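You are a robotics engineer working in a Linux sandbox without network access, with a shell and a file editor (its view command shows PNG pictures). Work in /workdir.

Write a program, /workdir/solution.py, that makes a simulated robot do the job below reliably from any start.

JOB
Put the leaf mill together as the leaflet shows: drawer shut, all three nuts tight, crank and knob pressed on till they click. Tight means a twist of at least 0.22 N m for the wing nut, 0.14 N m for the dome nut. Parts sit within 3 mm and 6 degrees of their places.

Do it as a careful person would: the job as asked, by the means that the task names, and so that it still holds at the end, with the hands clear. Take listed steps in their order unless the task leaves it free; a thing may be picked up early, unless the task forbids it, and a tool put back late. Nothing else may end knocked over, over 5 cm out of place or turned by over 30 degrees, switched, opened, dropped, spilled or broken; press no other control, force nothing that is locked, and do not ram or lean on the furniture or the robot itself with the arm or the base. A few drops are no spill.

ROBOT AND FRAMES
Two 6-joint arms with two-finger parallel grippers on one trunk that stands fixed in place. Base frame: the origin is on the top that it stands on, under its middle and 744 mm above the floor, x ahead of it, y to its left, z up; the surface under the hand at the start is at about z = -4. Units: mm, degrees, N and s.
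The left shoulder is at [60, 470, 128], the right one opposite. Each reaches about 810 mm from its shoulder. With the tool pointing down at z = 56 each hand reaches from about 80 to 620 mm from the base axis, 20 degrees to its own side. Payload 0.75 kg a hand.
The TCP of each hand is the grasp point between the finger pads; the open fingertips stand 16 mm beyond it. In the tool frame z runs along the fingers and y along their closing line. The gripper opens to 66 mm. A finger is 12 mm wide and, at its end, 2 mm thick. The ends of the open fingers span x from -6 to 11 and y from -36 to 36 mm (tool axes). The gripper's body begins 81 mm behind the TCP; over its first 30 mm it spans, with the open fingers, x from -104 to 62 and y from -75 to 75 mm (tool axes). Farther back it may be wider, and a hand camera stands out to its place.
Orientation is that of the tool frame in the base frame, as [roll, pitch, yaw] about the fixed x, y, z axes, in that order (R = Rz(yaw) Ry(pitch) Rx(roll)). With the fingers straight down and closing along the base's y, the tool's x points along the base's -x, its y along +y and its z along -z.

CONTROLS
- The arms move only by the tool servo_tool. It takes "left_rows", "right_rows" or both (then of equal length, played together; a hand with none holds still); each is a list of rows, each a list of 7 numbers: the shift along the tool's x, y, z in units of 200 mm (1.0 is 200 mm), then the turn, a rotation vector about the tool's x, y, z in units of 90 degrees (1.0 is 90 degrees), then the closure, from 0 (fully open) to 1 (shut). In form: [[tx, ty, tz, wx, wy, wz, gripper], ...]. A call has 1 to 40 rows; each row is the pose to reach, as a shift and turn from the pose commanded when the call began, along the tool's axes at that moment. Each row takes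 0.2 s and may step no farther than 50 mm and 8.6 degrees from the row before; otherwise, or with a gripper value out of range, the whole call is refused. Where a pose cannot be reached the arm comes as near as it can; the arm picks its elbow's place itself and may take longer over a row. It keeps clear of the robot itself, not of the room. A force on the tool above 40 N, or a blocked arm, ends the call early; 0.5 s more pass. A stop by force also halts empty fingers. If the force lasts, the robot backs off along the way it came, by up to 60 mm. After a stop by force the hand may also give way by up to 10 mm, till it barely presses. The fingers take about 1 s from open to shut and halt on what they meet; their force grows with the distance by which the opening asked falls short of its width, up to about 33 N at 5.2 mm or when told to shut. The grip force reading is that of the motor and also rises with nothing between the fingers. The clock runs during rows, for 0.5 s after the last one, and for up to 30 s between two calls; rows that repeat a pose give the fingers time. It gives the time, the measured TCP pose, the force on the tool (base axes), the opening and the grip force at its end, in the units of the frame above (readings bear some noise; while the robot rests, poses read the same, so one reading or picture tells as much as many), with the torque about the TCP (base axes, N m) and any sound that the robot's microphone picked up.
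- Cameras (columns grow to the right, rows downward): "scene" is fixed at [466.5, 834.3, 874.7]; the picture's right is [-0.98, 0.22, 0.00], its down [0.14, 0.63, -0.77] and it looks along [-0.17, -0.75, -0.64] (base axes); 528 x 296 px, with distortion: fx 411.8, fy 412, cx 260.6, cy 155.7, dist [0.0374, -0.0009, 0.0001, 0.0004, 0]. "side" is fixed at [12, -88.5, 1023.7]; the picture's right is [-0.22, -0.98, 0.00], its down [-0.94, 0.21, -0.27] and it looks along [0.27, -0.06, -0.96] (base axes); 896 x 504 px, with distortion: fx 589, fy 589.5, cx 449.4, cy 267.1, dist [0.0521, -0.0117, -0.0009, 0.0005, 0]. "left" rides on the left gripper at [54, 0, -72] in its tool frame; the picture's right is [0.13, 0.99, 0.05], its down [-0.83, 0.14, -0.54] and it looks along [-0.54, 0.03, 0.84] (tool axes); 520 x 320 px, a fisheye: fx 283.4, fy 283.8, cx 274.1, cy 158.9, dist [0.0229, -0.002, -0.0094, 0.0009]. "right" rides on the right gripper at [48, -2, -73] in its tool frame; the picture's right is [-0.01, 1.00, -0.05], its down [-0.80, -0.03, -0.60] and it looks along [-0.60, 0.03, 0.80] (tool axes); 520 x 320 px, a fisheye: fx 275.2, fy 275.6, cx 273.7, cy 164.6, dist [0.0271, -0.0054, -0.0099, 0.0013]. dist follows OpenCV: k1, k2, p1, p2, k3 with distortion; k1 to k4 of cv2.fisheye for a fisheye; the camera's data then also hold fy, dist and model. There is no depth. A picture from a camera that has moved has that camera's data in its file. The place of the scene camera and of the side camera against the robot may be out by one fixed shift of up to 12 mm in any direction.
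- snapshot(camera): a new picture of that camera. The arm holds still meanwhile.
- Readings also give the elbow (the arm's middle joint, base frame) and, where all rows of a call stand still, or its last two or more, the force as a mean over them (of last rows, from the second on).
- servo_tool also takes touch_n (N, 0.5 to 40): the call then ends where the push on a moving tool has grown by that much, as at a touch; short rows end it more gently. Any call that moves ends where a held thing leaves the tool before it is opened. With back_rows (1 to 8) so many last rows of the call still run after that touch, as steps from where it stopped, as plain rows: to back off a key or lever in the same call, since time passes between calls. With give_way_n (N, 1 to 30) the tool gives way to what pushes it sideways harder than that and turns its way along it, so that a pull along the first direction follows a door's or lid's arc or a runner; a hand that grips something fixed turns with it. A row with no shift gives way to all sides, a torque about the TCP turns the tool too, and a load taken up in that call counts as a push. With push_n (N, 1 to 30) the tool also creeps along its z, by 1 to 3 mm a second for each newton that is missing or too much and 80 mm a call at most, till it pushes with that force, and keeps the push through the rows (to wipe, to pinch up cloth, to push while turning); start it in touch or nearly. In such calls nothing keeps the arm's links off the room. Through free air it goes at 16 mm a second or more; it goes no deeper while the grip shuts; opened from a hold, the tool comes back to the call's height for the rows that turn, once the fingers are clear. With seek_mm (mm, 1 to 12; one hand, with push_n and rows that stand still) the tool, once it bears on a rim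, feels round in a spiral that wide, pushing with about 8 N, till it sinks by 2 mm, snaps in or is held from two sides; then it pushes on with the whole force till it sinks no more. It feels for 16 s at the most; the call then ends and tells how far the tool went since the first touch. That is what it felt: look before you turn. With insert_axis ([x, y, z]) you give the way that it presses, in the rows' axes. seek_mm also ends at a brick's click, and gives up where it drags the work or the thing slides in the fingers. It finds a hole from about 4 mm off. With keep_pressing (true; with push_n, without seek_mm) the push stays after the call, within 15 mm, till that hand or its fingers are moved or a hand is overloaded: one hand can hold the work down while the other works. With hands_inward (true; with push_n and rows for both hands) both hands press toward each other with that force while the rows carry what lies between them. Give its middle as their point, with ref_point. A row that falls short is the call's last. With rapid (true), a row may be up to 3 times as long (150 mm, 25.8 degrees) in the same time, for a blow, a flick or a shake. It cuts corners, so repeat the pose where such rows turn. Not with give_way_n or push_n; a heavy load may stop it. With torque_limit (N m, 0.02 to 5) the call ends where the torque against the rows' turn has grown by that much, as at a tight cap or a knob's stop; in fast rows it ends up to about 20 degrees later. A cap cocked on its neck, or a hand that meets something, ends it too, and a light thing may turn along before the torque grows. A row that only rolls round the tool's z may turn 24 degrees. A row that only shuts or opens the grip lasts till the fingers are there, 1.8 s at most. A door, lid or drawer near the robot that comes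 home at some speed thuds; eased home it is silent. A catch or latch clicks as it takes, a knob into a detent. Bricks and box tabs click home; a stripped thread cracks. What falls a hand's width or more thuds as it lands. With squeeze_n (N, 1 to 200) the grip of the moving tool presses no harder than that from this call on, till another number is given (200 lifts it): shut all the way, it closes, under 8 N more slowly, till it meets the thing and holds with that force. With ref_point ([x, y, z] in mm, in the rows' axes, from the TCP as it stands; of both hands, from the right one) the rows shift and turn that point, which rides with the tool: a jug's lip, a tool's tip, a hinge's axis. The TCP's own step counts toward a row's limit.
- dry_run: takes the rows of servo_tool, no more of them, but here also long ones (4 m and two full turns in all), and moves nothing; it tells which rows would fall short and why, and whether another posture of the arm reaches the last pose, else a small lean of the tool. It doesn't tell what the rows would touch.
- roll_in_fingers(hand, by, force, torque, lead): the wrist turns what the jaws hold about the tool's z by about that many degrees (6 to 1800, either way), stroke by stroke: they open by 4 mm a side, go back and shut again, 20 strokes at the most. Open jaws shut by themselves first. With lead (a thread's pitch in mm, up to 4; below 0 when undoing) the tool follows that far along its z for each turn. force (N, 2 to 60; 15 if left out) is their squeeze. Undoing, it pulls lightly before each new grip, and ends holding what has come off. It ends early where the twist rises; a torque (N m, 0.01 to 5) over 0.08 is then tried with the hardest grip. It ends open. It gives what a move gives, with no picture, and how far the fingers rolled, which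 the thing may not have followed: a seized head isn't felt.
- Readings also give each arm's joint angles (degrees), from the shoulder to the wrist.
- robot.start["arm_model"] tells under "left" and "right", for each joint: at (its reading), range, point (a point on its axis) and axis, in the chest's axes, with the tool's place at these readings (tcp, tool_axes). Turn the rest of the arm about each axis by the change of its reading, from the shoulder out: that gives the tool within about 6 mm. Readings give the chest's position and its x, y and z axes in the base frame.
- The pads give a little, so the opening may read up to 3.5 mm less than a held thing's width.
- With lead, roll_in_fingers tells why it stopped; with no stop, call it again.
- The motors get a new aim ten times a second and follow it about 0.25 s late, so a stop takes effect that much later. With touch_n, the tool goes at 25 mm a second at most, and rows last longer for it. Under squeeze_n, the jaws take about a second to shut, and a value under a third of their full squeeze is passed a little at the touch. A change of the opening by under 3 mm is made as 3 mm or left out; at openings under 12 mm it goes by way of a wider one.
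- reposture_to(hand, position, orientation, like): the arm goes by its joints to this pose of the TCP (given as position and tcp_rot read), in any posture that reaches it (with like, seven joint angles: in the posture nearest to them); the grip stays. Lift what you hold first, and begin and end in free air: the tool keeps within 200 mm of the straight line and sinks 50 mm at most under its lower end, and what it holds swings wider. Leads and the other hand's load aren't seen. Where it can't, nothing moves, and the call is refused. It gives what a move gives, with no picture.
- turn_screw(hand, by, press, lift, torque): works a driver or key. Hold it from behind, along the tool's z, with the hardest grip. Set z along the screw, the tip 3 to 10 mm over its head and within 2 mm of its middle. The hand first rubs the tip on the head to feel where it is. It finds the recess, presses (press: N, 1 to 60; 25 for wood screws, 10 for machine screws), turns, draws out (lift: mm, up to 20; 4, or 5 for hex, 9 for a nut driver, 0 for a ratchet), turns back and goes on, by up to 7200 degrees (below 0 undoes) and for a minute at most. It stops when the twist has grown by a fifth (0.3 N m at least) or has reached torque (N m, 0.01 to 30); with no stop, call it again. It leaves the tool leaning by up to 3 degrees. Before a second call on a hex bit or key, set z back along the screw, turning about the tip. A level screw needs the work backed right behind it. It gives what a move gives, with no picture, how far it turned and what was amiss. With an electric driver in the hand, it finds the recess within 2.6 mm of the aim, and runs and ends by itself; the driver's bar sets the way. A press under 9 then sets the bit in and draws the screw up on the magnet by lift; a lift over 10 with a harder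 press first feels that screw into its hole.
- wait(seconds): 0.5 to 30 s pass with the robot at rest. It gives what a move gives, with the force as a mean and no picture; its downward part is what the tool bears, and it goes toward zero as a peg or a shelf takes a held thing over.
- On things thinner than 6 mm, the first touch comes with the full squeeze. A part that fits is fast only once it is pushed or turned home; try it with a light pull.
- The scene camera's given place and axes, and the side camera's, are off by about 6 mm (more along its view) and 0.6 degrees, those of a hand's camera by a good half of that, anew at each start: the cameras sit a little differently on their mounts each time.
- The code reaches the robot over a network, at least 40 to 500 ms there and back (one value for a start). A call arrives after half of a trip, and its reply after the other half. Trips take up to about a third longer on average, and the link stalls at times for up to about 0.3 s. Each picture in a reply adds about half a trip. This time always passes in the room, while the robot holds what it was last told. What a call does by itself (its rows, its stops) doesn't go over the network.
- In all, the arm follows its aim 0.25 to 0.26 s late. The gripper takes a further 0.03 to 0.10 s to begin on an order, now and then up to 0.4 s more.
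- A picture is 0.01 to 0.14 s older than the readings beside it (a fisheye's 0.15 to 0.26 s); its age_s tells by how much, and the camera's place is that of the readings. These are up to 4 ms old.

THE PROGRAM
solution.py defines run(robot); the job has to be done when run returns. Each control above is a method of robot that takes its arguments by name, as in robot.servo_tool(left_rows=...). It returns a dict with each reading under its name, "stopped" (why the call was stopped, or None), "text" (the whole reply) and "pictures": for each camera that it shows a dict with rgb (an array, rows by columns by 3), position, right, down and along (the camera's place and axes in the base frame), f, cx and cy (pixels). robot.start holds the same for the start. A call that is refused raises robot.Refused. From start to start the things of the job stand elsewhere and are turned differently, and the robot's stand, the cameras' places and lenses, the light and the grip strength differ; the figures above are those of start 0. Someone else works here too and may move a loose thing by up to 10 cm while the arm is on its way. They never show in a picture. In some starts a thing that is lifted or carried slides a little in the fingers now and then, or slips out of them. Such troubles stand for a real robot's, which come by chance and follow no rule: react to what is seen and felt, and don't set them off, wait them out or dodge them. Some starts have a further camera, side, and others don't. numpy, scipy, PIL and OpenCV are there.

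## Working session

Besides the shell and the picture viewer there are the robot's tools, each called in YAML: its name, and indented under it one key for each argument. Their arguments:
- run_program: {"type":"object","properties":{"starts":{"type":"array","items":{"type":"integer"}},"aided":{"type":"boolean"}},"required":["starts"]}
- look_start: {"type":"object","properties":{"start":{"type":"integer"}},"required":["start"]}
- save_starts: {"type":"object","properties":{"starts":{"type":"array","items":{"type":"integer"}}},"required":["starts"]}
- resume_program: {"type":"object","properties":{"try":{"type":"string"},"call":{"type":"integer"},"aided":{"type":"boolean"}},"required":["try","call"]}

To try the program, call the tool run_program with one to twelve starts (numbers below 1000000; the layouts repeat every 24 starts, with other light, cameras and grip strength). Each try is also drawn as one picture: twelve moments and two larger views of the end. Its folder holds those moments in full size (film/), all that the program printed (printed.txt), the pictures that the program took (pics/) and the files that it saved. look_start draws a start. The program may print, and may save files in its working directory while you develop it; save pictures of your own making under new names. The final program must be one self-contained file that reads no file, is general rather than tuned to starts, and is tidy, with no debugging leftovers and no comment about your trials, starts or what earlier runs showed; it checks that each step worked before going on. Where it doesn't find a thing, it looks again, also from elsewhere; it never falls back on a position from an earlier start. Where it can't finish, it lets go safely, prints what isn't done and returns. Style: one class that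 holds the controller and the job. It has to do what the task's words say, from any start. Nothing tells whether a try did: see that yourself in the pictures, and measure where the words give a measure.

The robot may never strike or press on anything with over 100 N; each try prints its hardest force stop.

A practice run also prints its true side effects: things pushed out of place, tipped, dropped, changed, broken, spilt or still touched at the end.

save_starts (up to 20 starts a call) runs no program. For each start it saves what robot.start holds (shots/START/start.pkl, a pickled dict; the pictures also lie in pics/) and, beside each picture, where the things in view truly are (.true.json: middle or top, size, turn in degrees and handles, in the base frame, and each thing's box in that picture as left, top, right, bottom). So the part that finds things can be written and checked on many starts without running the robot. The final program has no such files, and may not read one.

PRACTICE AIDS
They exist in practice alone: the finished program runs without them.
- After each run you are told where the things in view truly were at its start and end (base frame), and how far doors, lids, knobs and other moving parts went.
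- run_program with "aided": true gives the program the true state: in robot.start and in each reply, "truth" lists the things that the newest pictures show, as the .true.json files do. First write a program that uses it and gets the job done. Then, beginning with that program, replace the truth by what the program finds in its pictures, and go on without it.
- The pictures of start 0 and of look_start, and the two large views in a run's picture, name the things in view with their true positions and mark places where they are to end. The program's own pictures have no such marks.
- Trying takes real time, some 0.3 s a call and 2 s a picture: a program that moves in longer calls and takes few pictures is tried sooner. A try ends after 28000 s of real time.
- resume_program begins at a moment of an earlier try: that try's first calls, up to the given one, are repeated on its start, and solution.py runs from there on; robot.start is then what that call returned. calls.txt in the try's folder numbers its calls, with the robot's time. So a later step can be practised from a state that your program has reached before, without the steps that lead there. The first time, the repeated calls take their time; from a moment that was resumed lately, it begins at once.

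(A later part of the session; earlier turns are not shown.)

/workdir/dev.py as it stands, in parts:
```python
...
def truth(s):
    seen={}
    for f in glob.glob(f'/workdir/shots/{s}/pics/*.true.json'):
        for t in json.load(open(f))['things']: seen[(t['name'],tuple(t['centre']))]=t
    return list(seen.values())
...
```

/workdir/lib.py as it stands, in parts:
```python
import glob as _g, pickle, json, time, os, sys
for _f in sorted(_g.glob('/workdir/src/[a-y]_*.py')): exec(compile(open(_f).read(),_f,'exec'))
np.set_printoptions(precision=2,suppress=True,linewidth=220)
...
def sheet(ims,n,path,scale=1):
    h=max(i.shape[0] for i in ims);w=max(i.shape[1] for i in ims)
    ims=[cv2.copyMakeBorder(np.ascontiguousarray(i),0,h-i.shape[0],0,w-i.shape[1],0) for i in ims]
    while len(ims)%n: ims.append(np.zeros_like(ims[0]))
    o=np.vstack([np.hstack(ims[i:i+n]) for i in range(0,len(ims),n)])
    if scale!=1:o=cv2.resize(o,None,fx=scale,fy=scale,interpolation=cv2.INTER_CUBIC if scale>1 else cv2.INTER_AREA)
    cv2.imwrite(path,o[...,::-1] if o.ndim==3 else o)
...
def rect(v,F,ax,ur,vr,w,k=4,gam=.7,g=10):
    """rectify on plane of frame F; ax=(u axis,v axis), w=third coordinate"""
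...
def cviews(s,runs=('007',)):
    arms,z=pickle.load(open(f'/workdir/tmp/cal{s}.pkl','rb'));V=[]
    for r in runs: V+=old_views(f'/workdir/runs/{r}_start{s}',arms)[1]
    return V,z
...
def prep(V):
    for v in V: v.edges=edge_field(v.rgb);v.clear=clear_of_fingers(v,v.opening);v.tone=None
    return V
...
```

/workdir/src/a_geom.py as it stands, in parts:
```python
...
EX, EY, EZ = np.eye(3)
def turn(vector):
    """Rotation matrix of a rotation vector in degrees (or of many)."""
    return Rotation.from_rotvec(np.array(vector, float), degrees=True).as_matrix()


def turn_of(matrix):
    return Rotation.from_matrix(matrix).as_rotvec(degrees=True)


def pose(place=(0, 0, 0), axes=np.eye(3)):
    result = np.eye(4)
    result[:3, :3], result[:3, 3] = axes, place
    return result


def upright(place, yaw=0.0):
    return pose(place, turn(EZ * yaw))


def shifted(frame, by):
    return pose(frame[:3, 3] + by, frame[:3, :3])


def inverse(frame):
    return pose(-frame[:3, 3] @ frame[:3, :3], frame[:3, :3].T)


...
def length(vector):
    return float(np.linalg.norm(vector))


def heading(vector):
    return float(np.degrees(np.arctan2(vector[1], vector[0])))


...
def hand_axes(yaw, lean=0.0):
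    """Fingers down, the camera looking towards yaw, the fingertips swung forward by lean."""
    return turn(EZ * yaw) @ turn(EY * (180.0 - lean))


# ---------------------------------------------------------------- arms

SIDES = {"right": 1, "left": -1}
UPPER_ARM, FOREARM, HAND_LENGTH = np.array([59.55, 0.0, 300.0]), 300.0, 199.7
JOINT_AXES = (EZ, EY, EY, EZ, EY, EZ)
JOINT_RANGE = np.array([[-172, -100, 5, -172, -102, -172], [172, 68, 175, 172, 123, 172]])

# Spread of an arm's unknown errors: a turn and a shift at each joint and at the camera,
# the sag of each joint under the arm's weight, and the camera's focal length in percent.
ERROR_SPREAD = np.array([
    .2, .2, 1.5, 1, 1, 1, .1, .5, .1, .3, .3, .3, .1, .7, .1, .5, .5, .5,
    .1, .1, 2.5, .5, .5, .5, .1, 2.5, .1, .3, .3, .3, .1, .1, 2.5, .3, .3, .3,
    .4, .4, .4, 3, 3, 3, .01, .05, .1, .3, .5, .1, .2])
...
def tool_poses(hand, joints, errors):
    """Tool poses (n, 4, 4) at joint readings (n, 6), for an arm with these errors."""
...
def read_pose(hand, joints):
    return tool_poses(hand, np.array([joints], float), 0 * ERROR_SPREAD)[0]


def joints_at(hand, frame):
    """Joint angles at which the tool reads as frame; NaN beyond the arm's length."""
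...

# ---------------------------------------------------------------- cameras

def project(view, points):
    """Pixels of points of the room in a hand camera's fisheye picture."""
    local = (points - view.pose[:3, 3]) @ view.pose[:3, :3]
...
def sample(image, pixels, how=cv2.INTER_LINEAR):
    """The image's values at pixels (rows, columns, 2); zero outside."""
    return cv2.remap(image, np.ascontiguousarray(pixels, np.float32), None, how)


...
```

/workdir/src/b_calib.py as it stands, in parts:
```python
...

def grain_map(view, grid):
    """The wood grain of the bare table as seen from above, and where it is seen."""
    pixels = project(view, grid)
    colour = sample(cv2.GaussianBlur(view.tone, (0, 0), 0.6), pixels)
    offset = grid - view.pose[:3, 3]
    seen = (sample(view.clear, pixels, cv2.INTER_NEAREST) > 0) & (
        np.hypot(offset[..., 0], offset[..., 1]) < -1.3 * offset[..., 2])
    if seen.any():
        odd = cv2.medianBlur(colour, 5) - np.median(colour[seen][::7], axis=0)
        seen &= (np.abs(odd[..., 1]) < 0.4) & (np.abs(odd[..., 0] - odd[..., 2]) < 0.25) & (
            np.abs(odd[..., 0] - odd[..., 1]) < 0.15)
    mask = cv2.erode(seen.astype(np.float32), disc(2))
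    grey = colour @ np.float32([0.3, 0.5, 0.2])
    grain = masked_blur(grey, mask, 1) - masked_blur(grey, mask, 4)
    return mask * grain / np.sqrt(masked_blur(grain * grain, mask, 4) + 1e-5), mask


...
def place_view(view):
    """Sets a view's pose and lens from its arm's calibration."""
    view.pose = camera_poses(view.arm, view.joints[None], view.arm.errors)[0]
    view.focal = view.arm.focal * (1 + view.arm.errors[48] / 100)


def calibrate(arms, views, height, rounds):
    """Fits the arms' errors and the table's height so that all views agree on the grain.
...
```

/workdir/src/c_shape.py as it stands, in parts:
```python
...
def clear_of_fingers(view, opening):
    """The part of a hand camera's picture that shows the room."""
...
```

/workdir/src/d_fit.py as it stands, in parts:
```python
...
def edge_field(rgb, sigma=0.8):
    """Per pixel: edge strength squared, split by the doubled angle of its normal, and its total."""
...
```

```bash
cd /workdir && cat t_dims.py kin.py solution.py t_cal.py
```

```text
from lib import *
S=1
def tube(R,r,h): return shape(lathe((r,0),(R,0),(R,h),(r,h)))
SIDEW=turn(EY*-90)
M={
'foot bearing':(lambda R,r,h:shape(lathe((0,0),(R,0),(R,h),(r,h),(r,6),(0,6))),[8.8,4.6,23.7]),
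'spacer':(tube,[8.5,4.8,27.3]),
'nylon collar':(tube,[10.2,4.5,12]),
'flanged bush':(lambda R,r,h,h0:shape(lathe((r,0),(7.5,0),(7.5,h0),(R,h0),(R,h),(r,h))),[11.2,4.5,14.8,7]),
'cone burr':(lambda R,r,h,R2,h2:shape(lathe((r,0),(R,0),(R2,h2,0),(R2,h),(r,h))),[17,4.6,25.3,9,19]),
'ring burr':(lambda R,r,h,r0:shape(lathe((r0,0),(R,0),(R,h),(r,h))),[26.5,21,27.3,19]),
'copper hopper':(lambda R,r,h,r0,R1,R2:shape(lathe((r0,0),(15,0),(15,7),(R1,7),(R2,30,0),(R,h),(r,h),(R2-2.5,30,0),(r0,10))),[44,41.5,56,12.5,24,35]),
'dome nut':(lambda R,h,R2,R3:shape(lathe((0,0),(R,0),(R,11,0),(R2,15,0),(R3,18.5,0),(0,h,0))),[13.2,20.3,11.5,7]),
'knob':(lambda R0,R1,R2,R3,h,h0:shape(lathe((0,0),(R0,0),(R0,h0,0),(R1,14,0),(R2,23,0),(R3,h),(6,h+2.5,0),(0,h+3,0))),[8,12,13.3,12,30,8]),
'clamp plate':(lambda a,b,R,r,d:shape(block(a,b,(0,8.1)),holes=[rod(R,0,8.1),rod(r,0,8.1,0,d),rod(r,0,8.1,0,-d)]),[28.5,89,16,5,75]),
'bearing bar':(lambda a,b,R,h,h0,c:shape(block(a,b,(h0,h)),block(a,(c,b),(0,h0)),block(a,(-c,-b),(0,h0)),holes=[rod(R,h0,h)]),[12,52,8,15.7,7,46]),
'crank':(lambda R,r,h,L,R2,w,h2,h3,rp:shape(lathe((r,0),(R,0),(R,h),(r,h)),block(w,(-L+5,-7),(0,h2)),rod(R2,0,h3,0,-L),rod(rp,h3,31.3,0,-L)),[10.2,4.5,11,80,8.5,6.5,7,11,3]),
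'wing nut':(lambda R,r,h,t,a,b,c,e:shape(lathe((r,0),(R,0),(R,h),(r,h)),*[block(t,(0,a),b,at=upright((0,0,0),y)@pose((0,6,c),turn(EX*e))) for y in(0,180)]),[7.7,4.3,10.5,1.6,13,4,8,45]),
'powder drawer':(lambda w,d,h,t,W,T,H,kr,kz,k0,k1:shape(block((0,d),w,(0,3)),block((0,d),(w-t,w),(3,h)),block((0,d),(t-w,-w),(3,h)),block((d-t,d),w-t,(3,h)),block((0,t),w-t,(3,h)),block((-T,0),W,(0,H)),lathe((0,T),(3.5,T),(3.5,k0),(kr,k0),(kr,k1),(0,k1),at=pose((0,0,kz),SIDEW))),[39,80,40,3,45,8,45,8,23,14,24]),
'mill':(lambda a,b,h,h0,w,a2,b2,A,B,f,R,r,hr,rh,Rs,rs,hs,d,ht,rt:shape(block(a,b,(h0,h)),block(a2,(w,b2),(f,h0)),block(a2,(-w,-b2),(f,h0)),block((38,a2),w,(f,h0)),block(A,B,(0,f)),lathe((r,h),(R,h),(R,hr),(r,hr)),rod(rt,h,ht,0,d),rod(rt,h,ht,0,-d),holes=[lathe((Rs,h0),(rh,h0),(rh,h),(0,h),(0,hs-8),(rs,hs-8),(rs,hs),(Rs,hs))]),[49,95,70,53,40.5,46,90,55,105,10,32,28.5,74.3,19,12.5,9.3,67,75,118,4]),
}
def go(name,F,V,z,dmax,out):
    b,th=M[name];th=np.array(th,float);th0=th.copy()
    t=SimpleNamespace(form=b(*th),scale=S);c=F[:3,3]
    W=[v for v in V if length(v.pose[:3,3]-c)<dmax and len(seen_edges(t,F,v))>25]
    W=sorted(W,key=lambda v:length(v.pose[:3,3]-c)-100*(v.tag==name))[:14]
    rnd=name not in('clamp plate','bearing bar','crank','wing nut','powder drawer','mill')
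    F=best_shift(t,[F],W,shift_grid(12,1));sp=[5,5,5*(name=='clamp plate'),0,0,0 if rnd else 5]
    for reach in(3,2,1.5,1.2):
        F,q=fit(t,F,W,sp,reaches=(reach,));D=[]
        from scipy.spatial import cKDTree
        for k in range(len(th)):
            f2=b(*(th+np.eye(len(th))[k]*.002));d,i=cKDTree(f2.points).query(t.form.points);D.append((f2.points[i]-t.form.points)/.002*(d<.01)[:,None])
        D=np.array(D);rows=[]
        for v in W:
            ch=seen_edges(t,F,v);P,u,n,sl=drawn_edges(t,F,v,ch);g=np.einsum('nij,nj->ni',sl,n)@F[:3,:3]
            rows.append(np.c_[np.einsum('kni,ni->nk',D[:,ch],g),g[:,:2],*edge_offsets(v,u,n,reach)])
        r=np.vstack(rows);w=r[:,-1]/(1+(r[:,-2]/reach)**2)**2;J=r[:,:-2]
        d=np.linalg.solve(J.T*w@J+np.eye(J.shape[1])*3,J.T@(w*r[:,-2]));th+=d[:-2];F=F@pose([*d[-2:],0]);t.form=b(*th)
    F,q=fit(t,F,W,sp)
    print(name,len(W),'q %.2f'%q,F[:3,3]-c,round(heading(F[:3,0]),1),dict(zip(b.__code__.co_varnames,th.round(1).tolist())))
    out+=[fitsize(overlay(v,[(t,F)]),*sz) for v in W[:nv]]
if __name__=='__main__':
    V,z=cviews(1,('007','005'));prep(V);T={t['name']:t for t in V[0].truth[::-1]};out=[]
    big=sys.argv[1]=='big';sz=(480,360) if big else (240,240);nv=3
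    for n in M:
        if big!=(n in('mill','powder drawer','crank','copper hopper')): continue
        if n=='knob':F=upright([255,-348,z])
        elif n=='mill':F=upright([293.1,-74.9,z],.9);[setattr(v,'tag','mill') for v in V if v.tag=='base']
        else:
            t=T[n];F=upright([*t['centre'][:2],z+t['foot_top_z'][0]+1],t['yaw']+90)
            if n=='crank':F=F@pose((0,39,0))
            if n=='powder drawer':F=F@pose((-35,0,0))
        go(n,F,V,z,330,out)
    sheet(out,3 if big else 6,'tmp/a.png')
import numpy as np, time, pickle
from scipy.spatial.transform import Rotation as Rot
def rx(a): return Rot.from_euler('x',a,degrees=True).as_matrix()
def ry(a): return Rot.from_euler('y',a,degrees=True).as_matrix()
def rz(a): return Rot.from_euler('z',a,degrees=True).as_matrix()
DOWN=np.diag([-1.,1,-1])
SG={'left':-1,'right':1}
def fk(h,q):
    s=SG[h]; A=rz(s*q[0]); p=np.array([60,-470*s,128.])
    p=p+A@ry(q[1])@[59.55,0,300]; B=A@ry(q[1]+q[3]); p=p+B@[0,0,300]
    R=B@rz(s*q[4])@ry(q[5])@rz(s*q[6]); return p+R@[0,0,199.7],R
def ik(h,p,R):
    s=SG[h]; w=np.asarray(p,float)-R[:,2]*199.7-[60,-470*s,128.]
    a=np.degrees(np.arctan2(w[1],w[0])); r=np.hypot(*w[:2]); d=np.hypot(r,w[2]); L=np.hypot(59.55,300)
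    if d>604: return None
    q2=np.degrees(np.arctan2(r,w[2])-np.arccos((L*L+d*d-9e4)/(2*L*d))-np.arctan2(59.55,300))
    q4=180-np.degrees(np.arccos((L*L+9e4-d*d)/(600*L))-np.arctan2(59.55,300))
    M=(rz(a)@ry(q2+q4)).T@R
    e=Rot.from_matrix(M).as_euler('ZYZ',degrees=True)
    q=np.array([s*a,q2,0,q4,s*e[0],e[1],s*e[2]])
    lo=[-175,-104,0,2,-175,-105,-175];hi=[175,70,0,178,175,126,175]
    if (q<lo).any() or (q>hi).any(): return None
    return q
class Ctl:
    def __init__(s,robot):
        s.robot=robot; s.r=robot.start; s.g={'left':0,'right':0}; s.log=[]; s.n=0
        s.cmd={h:list(s.pose(h)) for h in('left','right')}
    def pose(s,h): return np.array(s.r[h+'_position']),Rot.from_euler('xyz',s.r[h+'_tcp_rot'],degrees=True).as_matrix()
    def servo(s,h,rows,**k):
        t0=time.time()
        s.r=r=s.robot.servo_tool(**{h+'_rows':[[float(v) for v in x] for x in rows]},**k)
        s.log.append(('servo',h,rows,k,r))
        print(f"{r['time_s']:.1f} [{time.time()-t0:.1f}]",h[0],r['stopped'],r[h+'_position'],r[h+'_tcp_rot'],r[h+'_ft_force'],r[h+'_opening'],r[h+'_gripper_force'],[l for l in r['text'].split('\n') if not l.startswith(('left','right','chest','time_s'))])
        return r
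    def move(s,h,p,R,g=None,v=35,hold=1,**k):
        if ik(h,p,R) is None: print('unreachable',p); return None
        if g is not None: s.g[h]=g
        p0,R0=s.cmd[h]; t=R0.T@(np.array(p)-p0); w=Rot.from_matrix(R0.T@R).as_rotvec(degrees=True)
        n=int(max(np.linalg.norm(t)/v,np.linalg.norm(w)/8,0))+1
        rows=[[*(t*k/n/200),*(w*k/n/90),s.g[h]] for k in range(1,n+1)]
        s.cmd[h]=[np.array(p,float),R]
        return s.servo(h,rows+[rows[-1]]*hold,**k)
    def snap(s,c,tag=''):
        r=s.robot.snapshot(camera=c); s.log.append(('snap',c,tag,r,s.r)); return r['pictures'][c]
    def save(s): pickle.dump(s.log,open('log.pkl','wb'))
import sys; sys.path.insert(0,'/workdir')
import os; os.environ['OPENBLAS_NUM_THREADS']='1'
from kin import *
import lib
def run(robot):
    sys.stdout=open('log.txt','w',buffering=1)
    c=Ctl(robot);h='right'
    s=0 if robot.start['left_position'][1]<100 else 1 if robot.start['left_position'][0]<350 else 3
    T={}
    for t in robot.start['truth']: T.setdefault(t['name'],[]).append(t)
    c.move('left',[300,400,280],DOWN)
    R=rz(30)@DOWN;p=np.array([330,-130,230.]);c.move(h,p,R,hold=3);out=[]
    for d in (.02,.3,2):
        for i in range(12):
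            p=p-[0,0,d];c.move(h,p,R,hold=0);out.append((d,c.pose(h)[0]-p,lib.turn_of(c.pose(h)[1]@R.T)))
    pickle.dump(out,open('out.pkl','wb'))
    z=T['powder drawer'][0]['foot_top_z'][0]
    things=[(n,np.array(t['centre']),max(t['size'])) for n,l in T.items() for t in l]
    things+=[('knob',np.array({0:[505,-430,10],1:[262,-345,10]}[s]),30),('base',np.array({0:[350,-130,70],1:[312,-85,70]}[s]),100)]
    sp=np.array(T['spindle'][0]['centre'])
    things+=[('tip',sp+[0,0,55],30)]
    for h in('right','left'):
      for n,P,size in things:
        if (P[1]>10)!=(h=='left'): continue
        az=np.degrees(np.arctan2(P[1]+470*SG[h],P[0]-60))
        for dy,lean in((0,-15),(-70,10),(70,10)) if n!='base' else ((0,-15),(-40,20),(-120,10),(60,10),(130,0)):
            R=rz(az+dy)@ry(-lean)@DOWN
            p=P-R@[-.5,0,.866]*(140+size*.5)-R@[50,0,-72]
            if n=='spindle' or ik(h,p,R) is None: continue
            if n!='tip' and np.linalg.norm((p-sp)[:2])<115: continue
            up=np.array([*p[:2],max(p[2],190)]); 
            if ik(h,up,R) is None: continue
            p0,R0=c.cmd[h];c.move(h,[*p0[:2],max(p0[2],190)],R0,hold=0)
            if np.linalg.norm(lib.turn_of(R0.T@R))>120: c.move(h,[330,-250*SG[h],220],rz(SG[h]*35)@DOWN,hold=0)
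            c.move(h,up,R,hold=0)
            r=c.move(h,p,R,hold=2);c.snap(h,n)
            if np.linalg.norm(c.pose(h)[0]-p)>20: c.cmd[h]=list(c.pose(h))
      p0,R0=c.cmd[h];c.move(h,[*p0[:2],max(p0[2],190)],R0,hold=0)
      c.move(h,[300,-400*SG[h],280],DOWN)
    c.save()
from lib import *
RD=((22,(10,6,4,2,2,1)),(6,(2,1,.5)),(3,(.5,.4,.3)))
for s in range(4):
    arms,V=old_views(f'runs/005_start{s}'); A=list(arms.values())
    t=time.process_time();z,e=calibrate(A,V,-5.,RD);print(s,z,V[0].truth[0]['foot_top_z'][0],e,time.process_time()-t)
    for a in A: print(a.errors[:18],'\n',a.errors[18:36],'\n',a.errors[36:])
    pickle.dump((arms,z),open(f'tmp/cal{s}.pkl','wb'))
    T0=[tool_poses(v.arm.name,v.joints[None],v.arm.errors)[0] for v in V]
    for a in A:a.errors=0*a.errors
    for v in V:place_view(v)
    t=time.process_time();z,e=calibrate(A,V[:16]+V[50:62],-5.,RD);print('  few',z,e,time.process_time()-t)
    T1=[tool_poses(v.arm.name,v.joints[None],v.arm.errors)[0] for v in V]
    d=np.array([np.r_[a[:3,3]-b[:3,3],turn_of(a[:3,:3]@b[:3,:3].T)] for a,b in zip(T0,T1)]);print('  ',d[:50].mean(0),d[:50].std(0),d[50:].mean(0),d[50:].std(0))
```

```bash
cd /workdir && export OPENBLAS_NUM_THREADS=1 && time python3 t_dims.py big
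```

```text
copper hopper 14 q 0.45 [-10.16   1.93  -0.  ] -13.0 {'R': 43.6, 'r': 42.3, 'h': 55.8, 'r0': 14.1, 'R1': 25.9, 'R2': 35.8}
crank 14 q 0.52 [-7.5   2.36  0.  ] 30.8 {'R': 10.6, 'r': 4.2, 'h': 10.9, 'L': 78.3, 'R2': 9.6, 'w': 7.1, 'h2': 10.4, 'h3': 10.5, 'rp': 2.9}
powder drawer 14 q 0.45 [-2.28 -1.69 -0.  ] -20.6 {'w': 38.5, 'd': 80.5, 'h': 39.7, 't': 2.8, 'W': 44.3, 'T': 8.5, 'H': 43.7, 'kr': 8.5, 'kz': 22.8, 'k0': 14.4, 'k1': 26.0}
mill 14 q 0.40 [0.49 0.16 0.  ] 0.7 {'a': 48.7, 'b': 93.4, 'h': 71.7, 'h0': 53.3, 'w': 40.4, 'a2': 47.3, 'b2': 89.4, 'A': 54.8, 'B': 105.2, 'f': 9.8, 'R': 32.3, 'r': 28.6, 'hr': 72.8, 'rh': 19.2, 'Rs': 12.0, 'rs': 9.3, 'hs': 67.0, 'd': 73.4, 'ht': 118.4, 'rt': 3.5}
real	0m56.460s
user	0m56.036s
sys	0m0.344s
```

View /workdir/tmp/a.png

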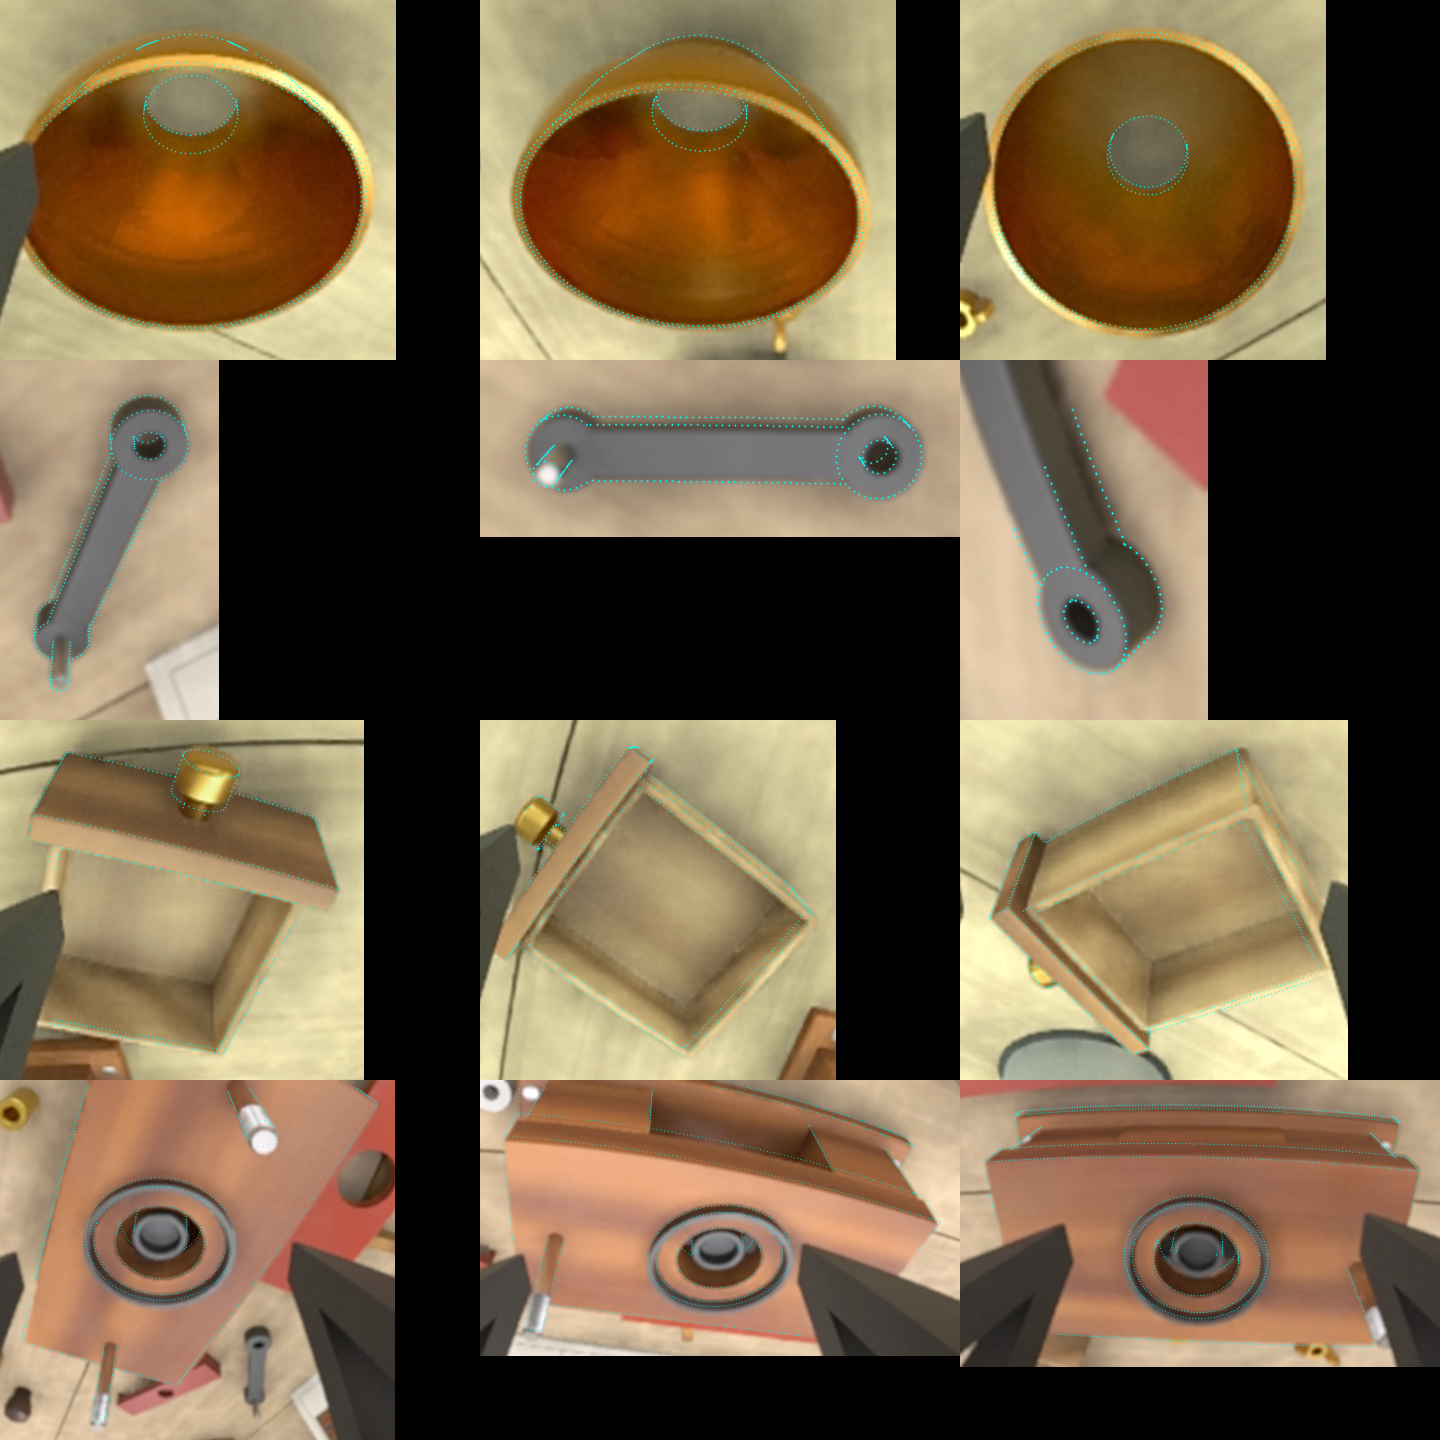

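View /workdir/start0/pics/000_side.png

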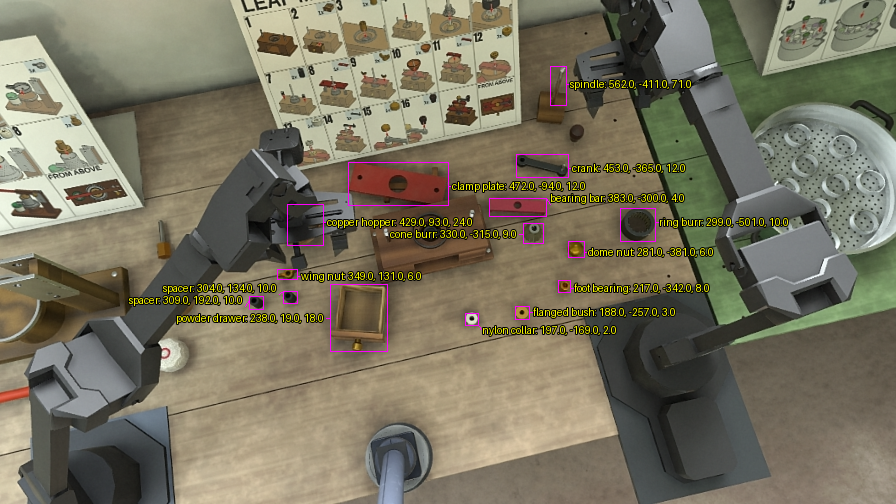

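```bash
cd /workdir
cat > /tmp/t1.py <<'E'
import sys;sys.path.insert(0,'/workdir')
from lib import *
V,z=cviews(1,('007','005'));prep(V)
T={t['name']:t for t in V[0].truth[::-1]};print(T['spindle'],z)
c=np.array(T['spindle']['centre'],float)+[-7.5,2,0]
out=[]
W=[v for v in V if v.tag=='tip']+sorted([v for v in V if v.tag!='tip' and all(sample(v.clear,project(v,np.array([c-[0,0,70],c+[0,0,72]]))[:,None])[:,0]>0)],key=lambda v:length(v.pose[:3,3]-c))[:4]
for v in W:
    F=upright([c[0],c[1],z],heading(c-v.pose[:3,3]))
    out.append(rect(v,F,(1,2),(-35,35),(-40,170),0,k=3.5))
V0,z0=cviews(0,('007',));T={t['name']:t for t in V0[0].truth[::-1]};c=np.array([562,-411,0.])
sheet(out,7,'tmp/a.png')
sheet([v.rgb for v in V+V0 if v.tag=='tip'],3,'tmp/b.png')
E
OPENBLAS_NUM_THREADS=1 python3 /tmp/t1.py; tail -5 runs/007_start1/log.txt; grep -h -o "\['.*" runs/00*/log.txt | sed 's/[0-9.]\+/N/g' | sort | uniq -c | sort -rn | head
```

```text
{'name': 'spindle', 'centre': [488.0, -363.0, 75.0], 'size': [8.0, 8.0, 144.0], 'yaw': 43.0, 'tilt': 0, 'foot_top_z': [3.0, 147.0]} -0.7675013309119949
399.8 [2.1] l None [335.3, 248.3, 217.2] [179.7, -0.5, 144.9] [2.8, -1.8, 1.0] 66.1 0.0 ['stops so far: 1, the hardest at 49 N']
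402.1 [1.5] l None [389.8, 91.8, 188.2] [179.3, 10.0, -155.4] [-2.7, 4.5, -1.5] 66.1 0.1 ['stops so far: 1, the hardest at 49 N']
404.0 [1.1] l None [392.1, 89.8, 71.5] [179.9, 10.2, -155.1] [0.6, -0.5, 1.4] 66.1 0.1 ['stops so far: 1, the hardest at 49 N']
405.7 [1.2] l None [391.8, 90.6, 176.6] [178.1, 10.0, -155.0] [-0.5, 0.8, -1.5] 66.1 0.1 ['stops so far: 1, the hardest at 49 N']
408.6 [2.4] l None [305.1, 398.6, 281.0] [179.7, -0.1, -179.7] [2.3, -0.3, 1.4] 66.1 0.0 ['stops so far: 1, the hardest at 49 N']
    169 ['stops so far: N, the hardest at N N']
      1 ['stops so far: N, the hardest at N N', 'stopped in row N (right hand): the force on the tool passed its limit at N N (the readings are from after the stop); the commanded pose is now the measured one']
```

View /workdir/tmp/a.png

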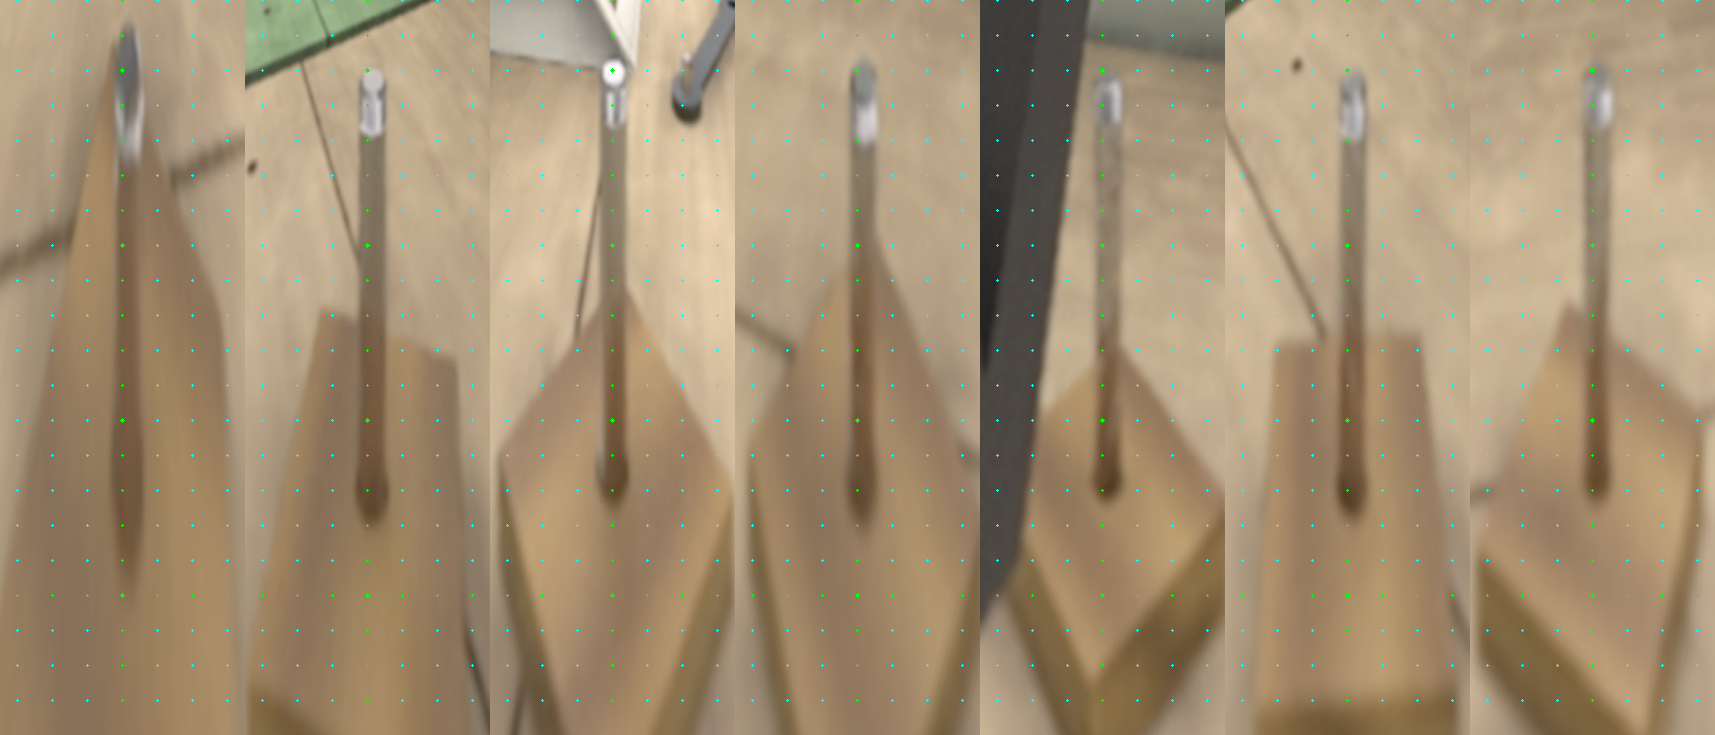

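```bash
cd /workdir && cat > src/z1_move.py <<'E'


# ---------------------------------------------------------------- the robot and the job

class Trouble(Exception):
    """A step didn't work out."""


class MillBuilder:
    """Drives both arms, keeps track of the parts and puts the mill together."""

    def __init__(self, robot):
        self.robot, self.views, self.things = robot, [], []
        self.table, self.mill = -5.0, None
        self.right, self.left = self.arms = [SimpleNamespace(
            name=name, errors=0 * ERROR_SPREAD, closure=0.0, load=None, grip=None, mounts=[],
            bias=np.zeros(6), play=JOINT_PLAY.copy(), way=np.zeros(6)) for name in SIDES]
        self.note(robot.start)
        for arm in self.arms:
            arm.aim = arm.read

    # ------------------------------------------------------------ moving

    def note(self, reply):
        """Takes over the readings of a reply."""
        for arm in self.arms:
            axes = Rotation.from_euler("xyz", reply[f"{arm.name}_tcp_rot"], degrees=True).as_matrix()
            arm.read = pose(reply[f"{arm.name}_position"], axes)
            arm.joints = joints_at(arm.name, arm.read)
            arm.tool = tool_poses(arm.name, arm.joints[None], arm.errors)[0]
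            arm.opening, arm.force = reply[f"{arm.name}_opening"], np.array(reply[f"{arm.name}_ft_force"])
            arm.torque = np.array(reply[f"{arm.name}_wrist_torque"])
        return reply

    def command(self, arm, aims, **options):
        """Plays commanded poses as rows. The reply tells under "cut" whether they were cut short."""
        for first in range(0, len(aims), 20):
            steps = [inverse(arm.aim) @ aim for aim in aims[first:first + 20]]
            rows = [np.r_[step[:3, 3] / 200, turn_of(step[:3, :3]) / 90, arm.closure].tolist() for step in steps]
            reply = self.note(self.robot.servo_tool(**{f"{arm.name}_rows": rows}, **options))
            reply["cut"] = bool(reply["stopped"]) or "now the measured one" in reply["text"]
            if reply["cut"]:
                arm.aim = arm.read
                break
            arm.aim = arm.aim @ steps[-1]
        return reply

    def follow(self, arm, path, rest=1, learn=True, **options):
        """Leads the joints' readings along a path. Each joint is led ahead by its play, the
        angle that friction holds it back; that angle is learnt from how the joints answer."""
        start, lead = arm.joints, joints_at(arm.name, arm.aim) - arm.joints
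        aims, last, way = [arm.aim], start, arm.way
        for joints in path:
            moves = np.abs(joints - last) > JOINT_STEP
            way, last = np.where(moves, np.sign(joints - last), way), np.where(moves, joints, last)
            lead = np.where(moves, arm.bias + way * arm.play, lead)
            aims += line(aims[-1], read_pose(arm.name, last + lead), 48, 8.3)
        reply = self.command(arm, aims[1:] + aims[-1:] * rest, **options)
        if learn and not reply["cut"]:
            short = last - arm.joints
            turned = (way * arm.way < 0) & (np.abs(last - start) < 3)
            wider = np.clip(arm.play + turned * way * short / 4, JOINT_PLAY / 2, JOINT_PLAY * 2) - arm.play
            arm.bias = arm.bias + np.clip((last != start) * short - way * wider, -1, 1)
            arm.play = arm.play + wider
        arm.way = way
        return reply

    def glide(self, arm, goal, step=12.0, **options):
        """Moves the tool along a straight line, by step mm a row."""
        path = [joints_for(arm, frame) for frame in line(arm.tool, goal, step, step / 2, ease=True)]
        if not within_range(path, slack=2):
            raise Trouble("a pose is out of reach")
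        return self.follow(arm, path, **options)

    def settle(self, arm, goal, within=0.4):
        """Brings the tool to a pose in free air, correcting by the readings."""
        for _ in range(8):
            if length(goal[:3, 3] - arm.tool[:3, 3]) < within and length(turn_of(goal[:3, :3].T @ arm.tool[:3, :3])) < within:
                return
            if self.glide(arm, goal)["stopped"]:
                raise Trouble("the hand met something")

    def swing(self, arm, goal):
        """Goes to a pose by the joints, without regard to what stands on the table."""
        if self.follow(arm, joint_path(arm, arm.joints, joints_for(arm, goal)), rest=2)["stopped"]:
            raise Trouble("the hand met something")

    def look(self, arm):
        """Takes a picture with a hand's camera."""
        picture = self.robot.snapshot(camera=arm.name)["pictures"][arm.name]
        if len(arm.mounts) < 10:
            axes = np.transpose([picture["right"], picture["down"], picture["along"]])
            arm.mounts.append(inverse(arm.read) @ pose(picture["position"], axes))
            mean = np.mean(arm.mounts, axis=0)
            arm.mount = pose(mean[:3, 3], Rotation.from_matrix(mean[:3, :3]).as_matrix())
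            arm.focal = np.array([picture["f"], picture["fy"]])
        view = SimpleNamespace(arm=arm, joints=arm.joints, opening=arm.opening, rgb=np.asarray(picture["rgb"], np.uint8),
                               dist=picture["dist"], middle=np.array([picture["cx"], picture["cy"]]))
        place_view(view)
        view.edges, view.clear = edge_field(view.rgb), clear_of_fingers(view, arm.opening)
        return view

    def survey(self):
        """Looks at the whole table with both hands and calibrates the arms on these views."""
        self.views = []
        for arm in (self.left, self.right):
            for x, y, z, yaw, lean, roll in LOOKOUTS[arm.name]:
                self.swing(arm, pose((x, y, z), hand_axes(yaw, lean) @ turn(EX * roll)))
                self.views.append(self.look(arm))
        self.table, disagreement = calibrate(self.arms, self.views, self.table, CALIBRATION_ROUNDS)
        for arm in self.arms:
            arm.tool = tool_poses(arm.name, arm.joints[None], arm.errors)[0]
        return disagreement
E
cat >> src/a_geom.py <<'E'
E
python3 - <<'E'
import re
s=open('/workdir/src/a_geom.py').read()
s=s.replace('''

# ---------------------------------------------------------------- arms
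''','''

def line(start, goal, step, degrees, ease=False):
    """Poses from after start up to goal, in steps of at most so many mm and degrees."""
    shift, twist = goal[:3, 3] - start[:3, 3], turn_of(start[:3, :3].T @ goal[:3, :3])
    return [pose(start[:3, 3] + shift * share, start[:3, :3] @ turn(twist * share))
            for share in shares(max(length(shift) / step, length(twist) / degrees), ease)]


def shares(steps, ease):
    """Shares of a way, ending with 1; eased, the first and last steps are shorter."""
    sizes = np.ones(int(steps) + 1)
    if ease and steps > 0.5:
        sizes = np.r_[0.5, sizes[1:], 0.5, 0.2]
    return np.cumsum(sizes) / sizes.sum()


# ---------------------------------------------------------------- arms
''')
s=s.replace('''
# Spread of an arm's''','''JOINT_PLAY = np.array([0.15, 0.6, 0.33, 0.12, 0.12, 0.12])  # degrees by which friction holds a joint back
JOINT_STEP = np.array([0.02, 0.025, 0.03, 0.06, 0.06, 0.15])  # the least change worth commanding

# Spread of an arm's''')
s=s.replace('''

# ---------------------------------------------------------------- cameras
''','''

def joints_for(arm, goal):
    """Joint readings at which the calibrated tool truly stands at goal."""
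    joints = joints_at(arm.name, read := goal)
    for _ in range(3):
        if not np.isnan(joints).any():
            read = read @ inverse(tool_poses(arm.name, joints[None], arm.errors)[0]) @ goal
            joints = joints_at(arm.name, read)
    return joints


def within_range(joints, slack=0.0):
    return bool(np.all((np.array(joints) > JOINT_RANGE[0] - slack) & (np.array(joints) < JOINT_RANGE[1] + slack)))


def joint_path(arm, start, goal, step=30.0):
    """Joint angles from after start up to goal, in steps of about so many mm at the tool."""
    tools = tool_poses(arm.name, np.linspace(start, goal, 9), 0 * ERROR_SPREAD)
    way = np.linalg.norm(np.diff(tools[:, :3, 3], axis=0), axis=1).sum()
    angle = np.linalg.norm(turn_of(tools[:-1, :3, :3].transpose(0, 2, 1) @ tools[1:, :3, :3]), axis=1).sum()
    return [start + (goal - start) * share for share in shares(max(way / step, angle / 7.5), ease=True)]


# ---------------------------------------------------------------- cameras
''')
s=s.replace("[[-172, -100, 5, -172, -102, -172], [172, 68, 175, 172, 123, 172]]","[[-170, -100, 26, -170, 15, -170], [170, 66, 173, 170, 122, 170]]")
open('/workdir/src/a_geom.py','w').write(s)
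s=open('/workdir/src/b_calib.py').read()
s=s.replace("cv2.GaussianBlur(view.tone, (0, 0), 0.6)","cv2.GaussianBlur(np.log(view.rgb.astype(np.float32) + 10), (0, 0), 0.6)")
s=s.replace('''grain

def grain_map''','''grain

# Where the hands look from: x, y, z, the camera's heading, the lean and the sideways roll.
LOOKOUTS = {
    "left": [(420, 90, 225, -50, 0, 8), (330, 20, 215, -110, -5, -8), (200, -10, 210, -10, -12, 6),
             (150, 70, 260, -75, -14, -8), (210, 170, 200, -160, -15, 10), (300, 150, 270, -40, -15, -5),
             (400, 160, 200, 45, -20, -10), (440, 240, 235, -100, -18, 10), (290, 210, 200, 30, -10, 12),
             (130, 190, 215, -10, -10, -8), (220, 290, 230, -130, -16, -6), (340, 300, 250, -45, -10, 10),
             (300, 400, 280, -20, 0, 0)],
    "right": [(480, -480, 230, -20, -18, 5), (480, -360, 260, -85, -10, -8), (360, -500, 215, 80, -20, -6),
              (300, -470, 235, -80, -12, 8), (260, -400, 200, 140, -8, -6), (230, -330, 215, -100, -10, 10),
              (340, -370, 270, 10, -15, 0), (440, -290, 210, 110, -15, 8), (450, -190, 225, 25, -12, -8),
              (310, -250, 200, -40, -16, 10), (170, -270, 230, 140, -12, -10), (150, -180, 200, 40, -14, 8),
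              (170, -70, 215, 0, -6, -8), (270, -140, 265, 65, -12, 0), (390, -70, 220, 130, -10, 6),
              (300, -20, 205, -45, -14, -10), (290, -190, 205, 160, -18, 10)]}
CALIBRATION_ROUNDS = ((22, (10, 6, 4, 2, 2, 1)), (6, (2, 1, 0.5)), (3, (0.5, 0.4, 0.3)))


def grain_map''')
open('/workdir/src/b_calib.py','w').write(s)
s=open('/workdir/lib.py').read()
s=s.replace("for _f in sorted(_g.glob('/workdir/src/[a-y]_*.py')): exec(compile(open(_f).read(),_f,'exec'))","""_src=''.join(open(_f).read() for _f in sorted(_g.glob('/workdir/src/*.py')))
_fn='/workdir/tmp/built.py'
if not os.path.exists(_fn) or open(_fn).read()!=_src: open(_fn,'w').write(_src)
exec(compile(_src,_fn,'exec'));cv2.setNumThreads(1)""")
open('/workdir/lib.py','w').write(s)
E
cat > harness.py <<'E'
import os; os.environ['OPENBLAS_NUM_THREADS']='1'
from lib import *
import traceback
class Rob:
    def __init__(s,r): s.r=r;s.start=r.start;s.Refused=r.Refused;s.n=0;s.truth=r.start.get('truth');s.t=r.start.get('time_s',0);s.last=r.start
    def __getattr__(s,k):
        f=getattr(s.r,k)
        def g(**a):
            r=f(**a);s.n+=1
            if r.get('truth'): s.truth=r['truth']
            if 'time_s' in r and k!='snapshot':
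                s.t=r['time_s'];s.last=r;h='left' if 'left_rows' in a or a.get('hand')=='left' else 'right'
                ex=[l for l in r['text'].split('\n') if not l.startswith(('left','right','chest','time_s','stops so far'))]
                op={x:y for x,y in a.items() if 'rows' not in x}
                print(f"  #{s.n} {s.t:.0f}s {h[0]}",k if k!='servo_tool' else len(a[h+'_rows']),op or '',r[h+'_position'],r[h+'_tcp_rot'],'F',r[h+'_ft_force'],'Tz',r[h+'_wrist_torque'][2],'o',r[h+'_opening'],r[h+'_gripper_force'],r['stopped'] or '',ex or '')
            return r
        return g
def slim(v): return SimpleNamespace(**{k:x for k,x in vars(v).items() if k not in('edges','clear')})
def fat(v): v.edges=edge_field(v.rgb);v.clear=clear_of_fingers(v,v.opening);return v
def startno(): return int(os.getcwd().split('start')[-1].split('_')[0].split('/')[0])
E
cat > solution.py <<'E'
import sys; sys.path.insert(0,'/workdir')
from harness import *
def run(robot):
    sys.stdout=open('log.txt','w',buffering=1)
    m=MillBuilder(Rob(robot));t=time.process_time()
    try:
        e=m.survey();print('cal',m.table,e,time.process_time()-t)
        pickle.dump((m.arms,m.table,[slim(v) for v in m.views],robot.start.get('truth')),open('survey.pkl','wb'))
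        rng=np.random.default_rng(1);a=m.right
        for i in range(6):
            g=pose(rng.uniform([200,-400,220],[400,-100,240]),hand_axes(rng.uniform(-20,100)))
            m.swing(a,g);E=[length(a.tool[:3,3]-g[:3,3])]
            for k in range(5): m.glide(a,g);E.append(length(a.tool[:3,3]-g[:3,3]))
            D=[]
            for k in range(3):
                g=shifted(g,[0,0,-10]);m.glide(a,g,step=4);D.append(a.tool[:3,3]-g[:3,3])
            print('ERR',np.array(E),*D,a.bias,a.play)
    except Exception: traceback.print_exc(file=sys.stdout)
E
cat > /tmp/t2.py <<'E'
import sys;sys.path.insert(0,'/workdir')
from lib import *
for h in SIDES:
    for x,y,z,a,l,r in LOOKOUTS[h]:
        j=joints_at(h,pose((x,y,z),hand_axes(a,l)@turn(EX*r)))
        if not within_range(j,-2):print(h,x,y,j)
E
python3 /tmp/t2.py
```

```text
left 420 90 [-43.52  43.83  22.68  -8.72 114.15   2.95]
left 300 150 [-53.79  21.18  54.16   1.54 120.39 -12.54]
left 440 240 [-36.24  31.84  44.55  13.11 120.17  67.13]
```

```bash
cd /workdir && sed -i 's/(420, 90, 225, -50, 0, 8)/(405, 100, 220, -50, 0, 8)/; s/(300, 150, 270, -40, -15, -5)/(300, 160, 265, -40, -13, -5)/; s/(440, 240, 235, -100, -18, 10)/(440, 240, 230, -105, -17, 8)/' src/b_calib.py && python3 /tmp/t2.py
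```

```text
(no output)
```

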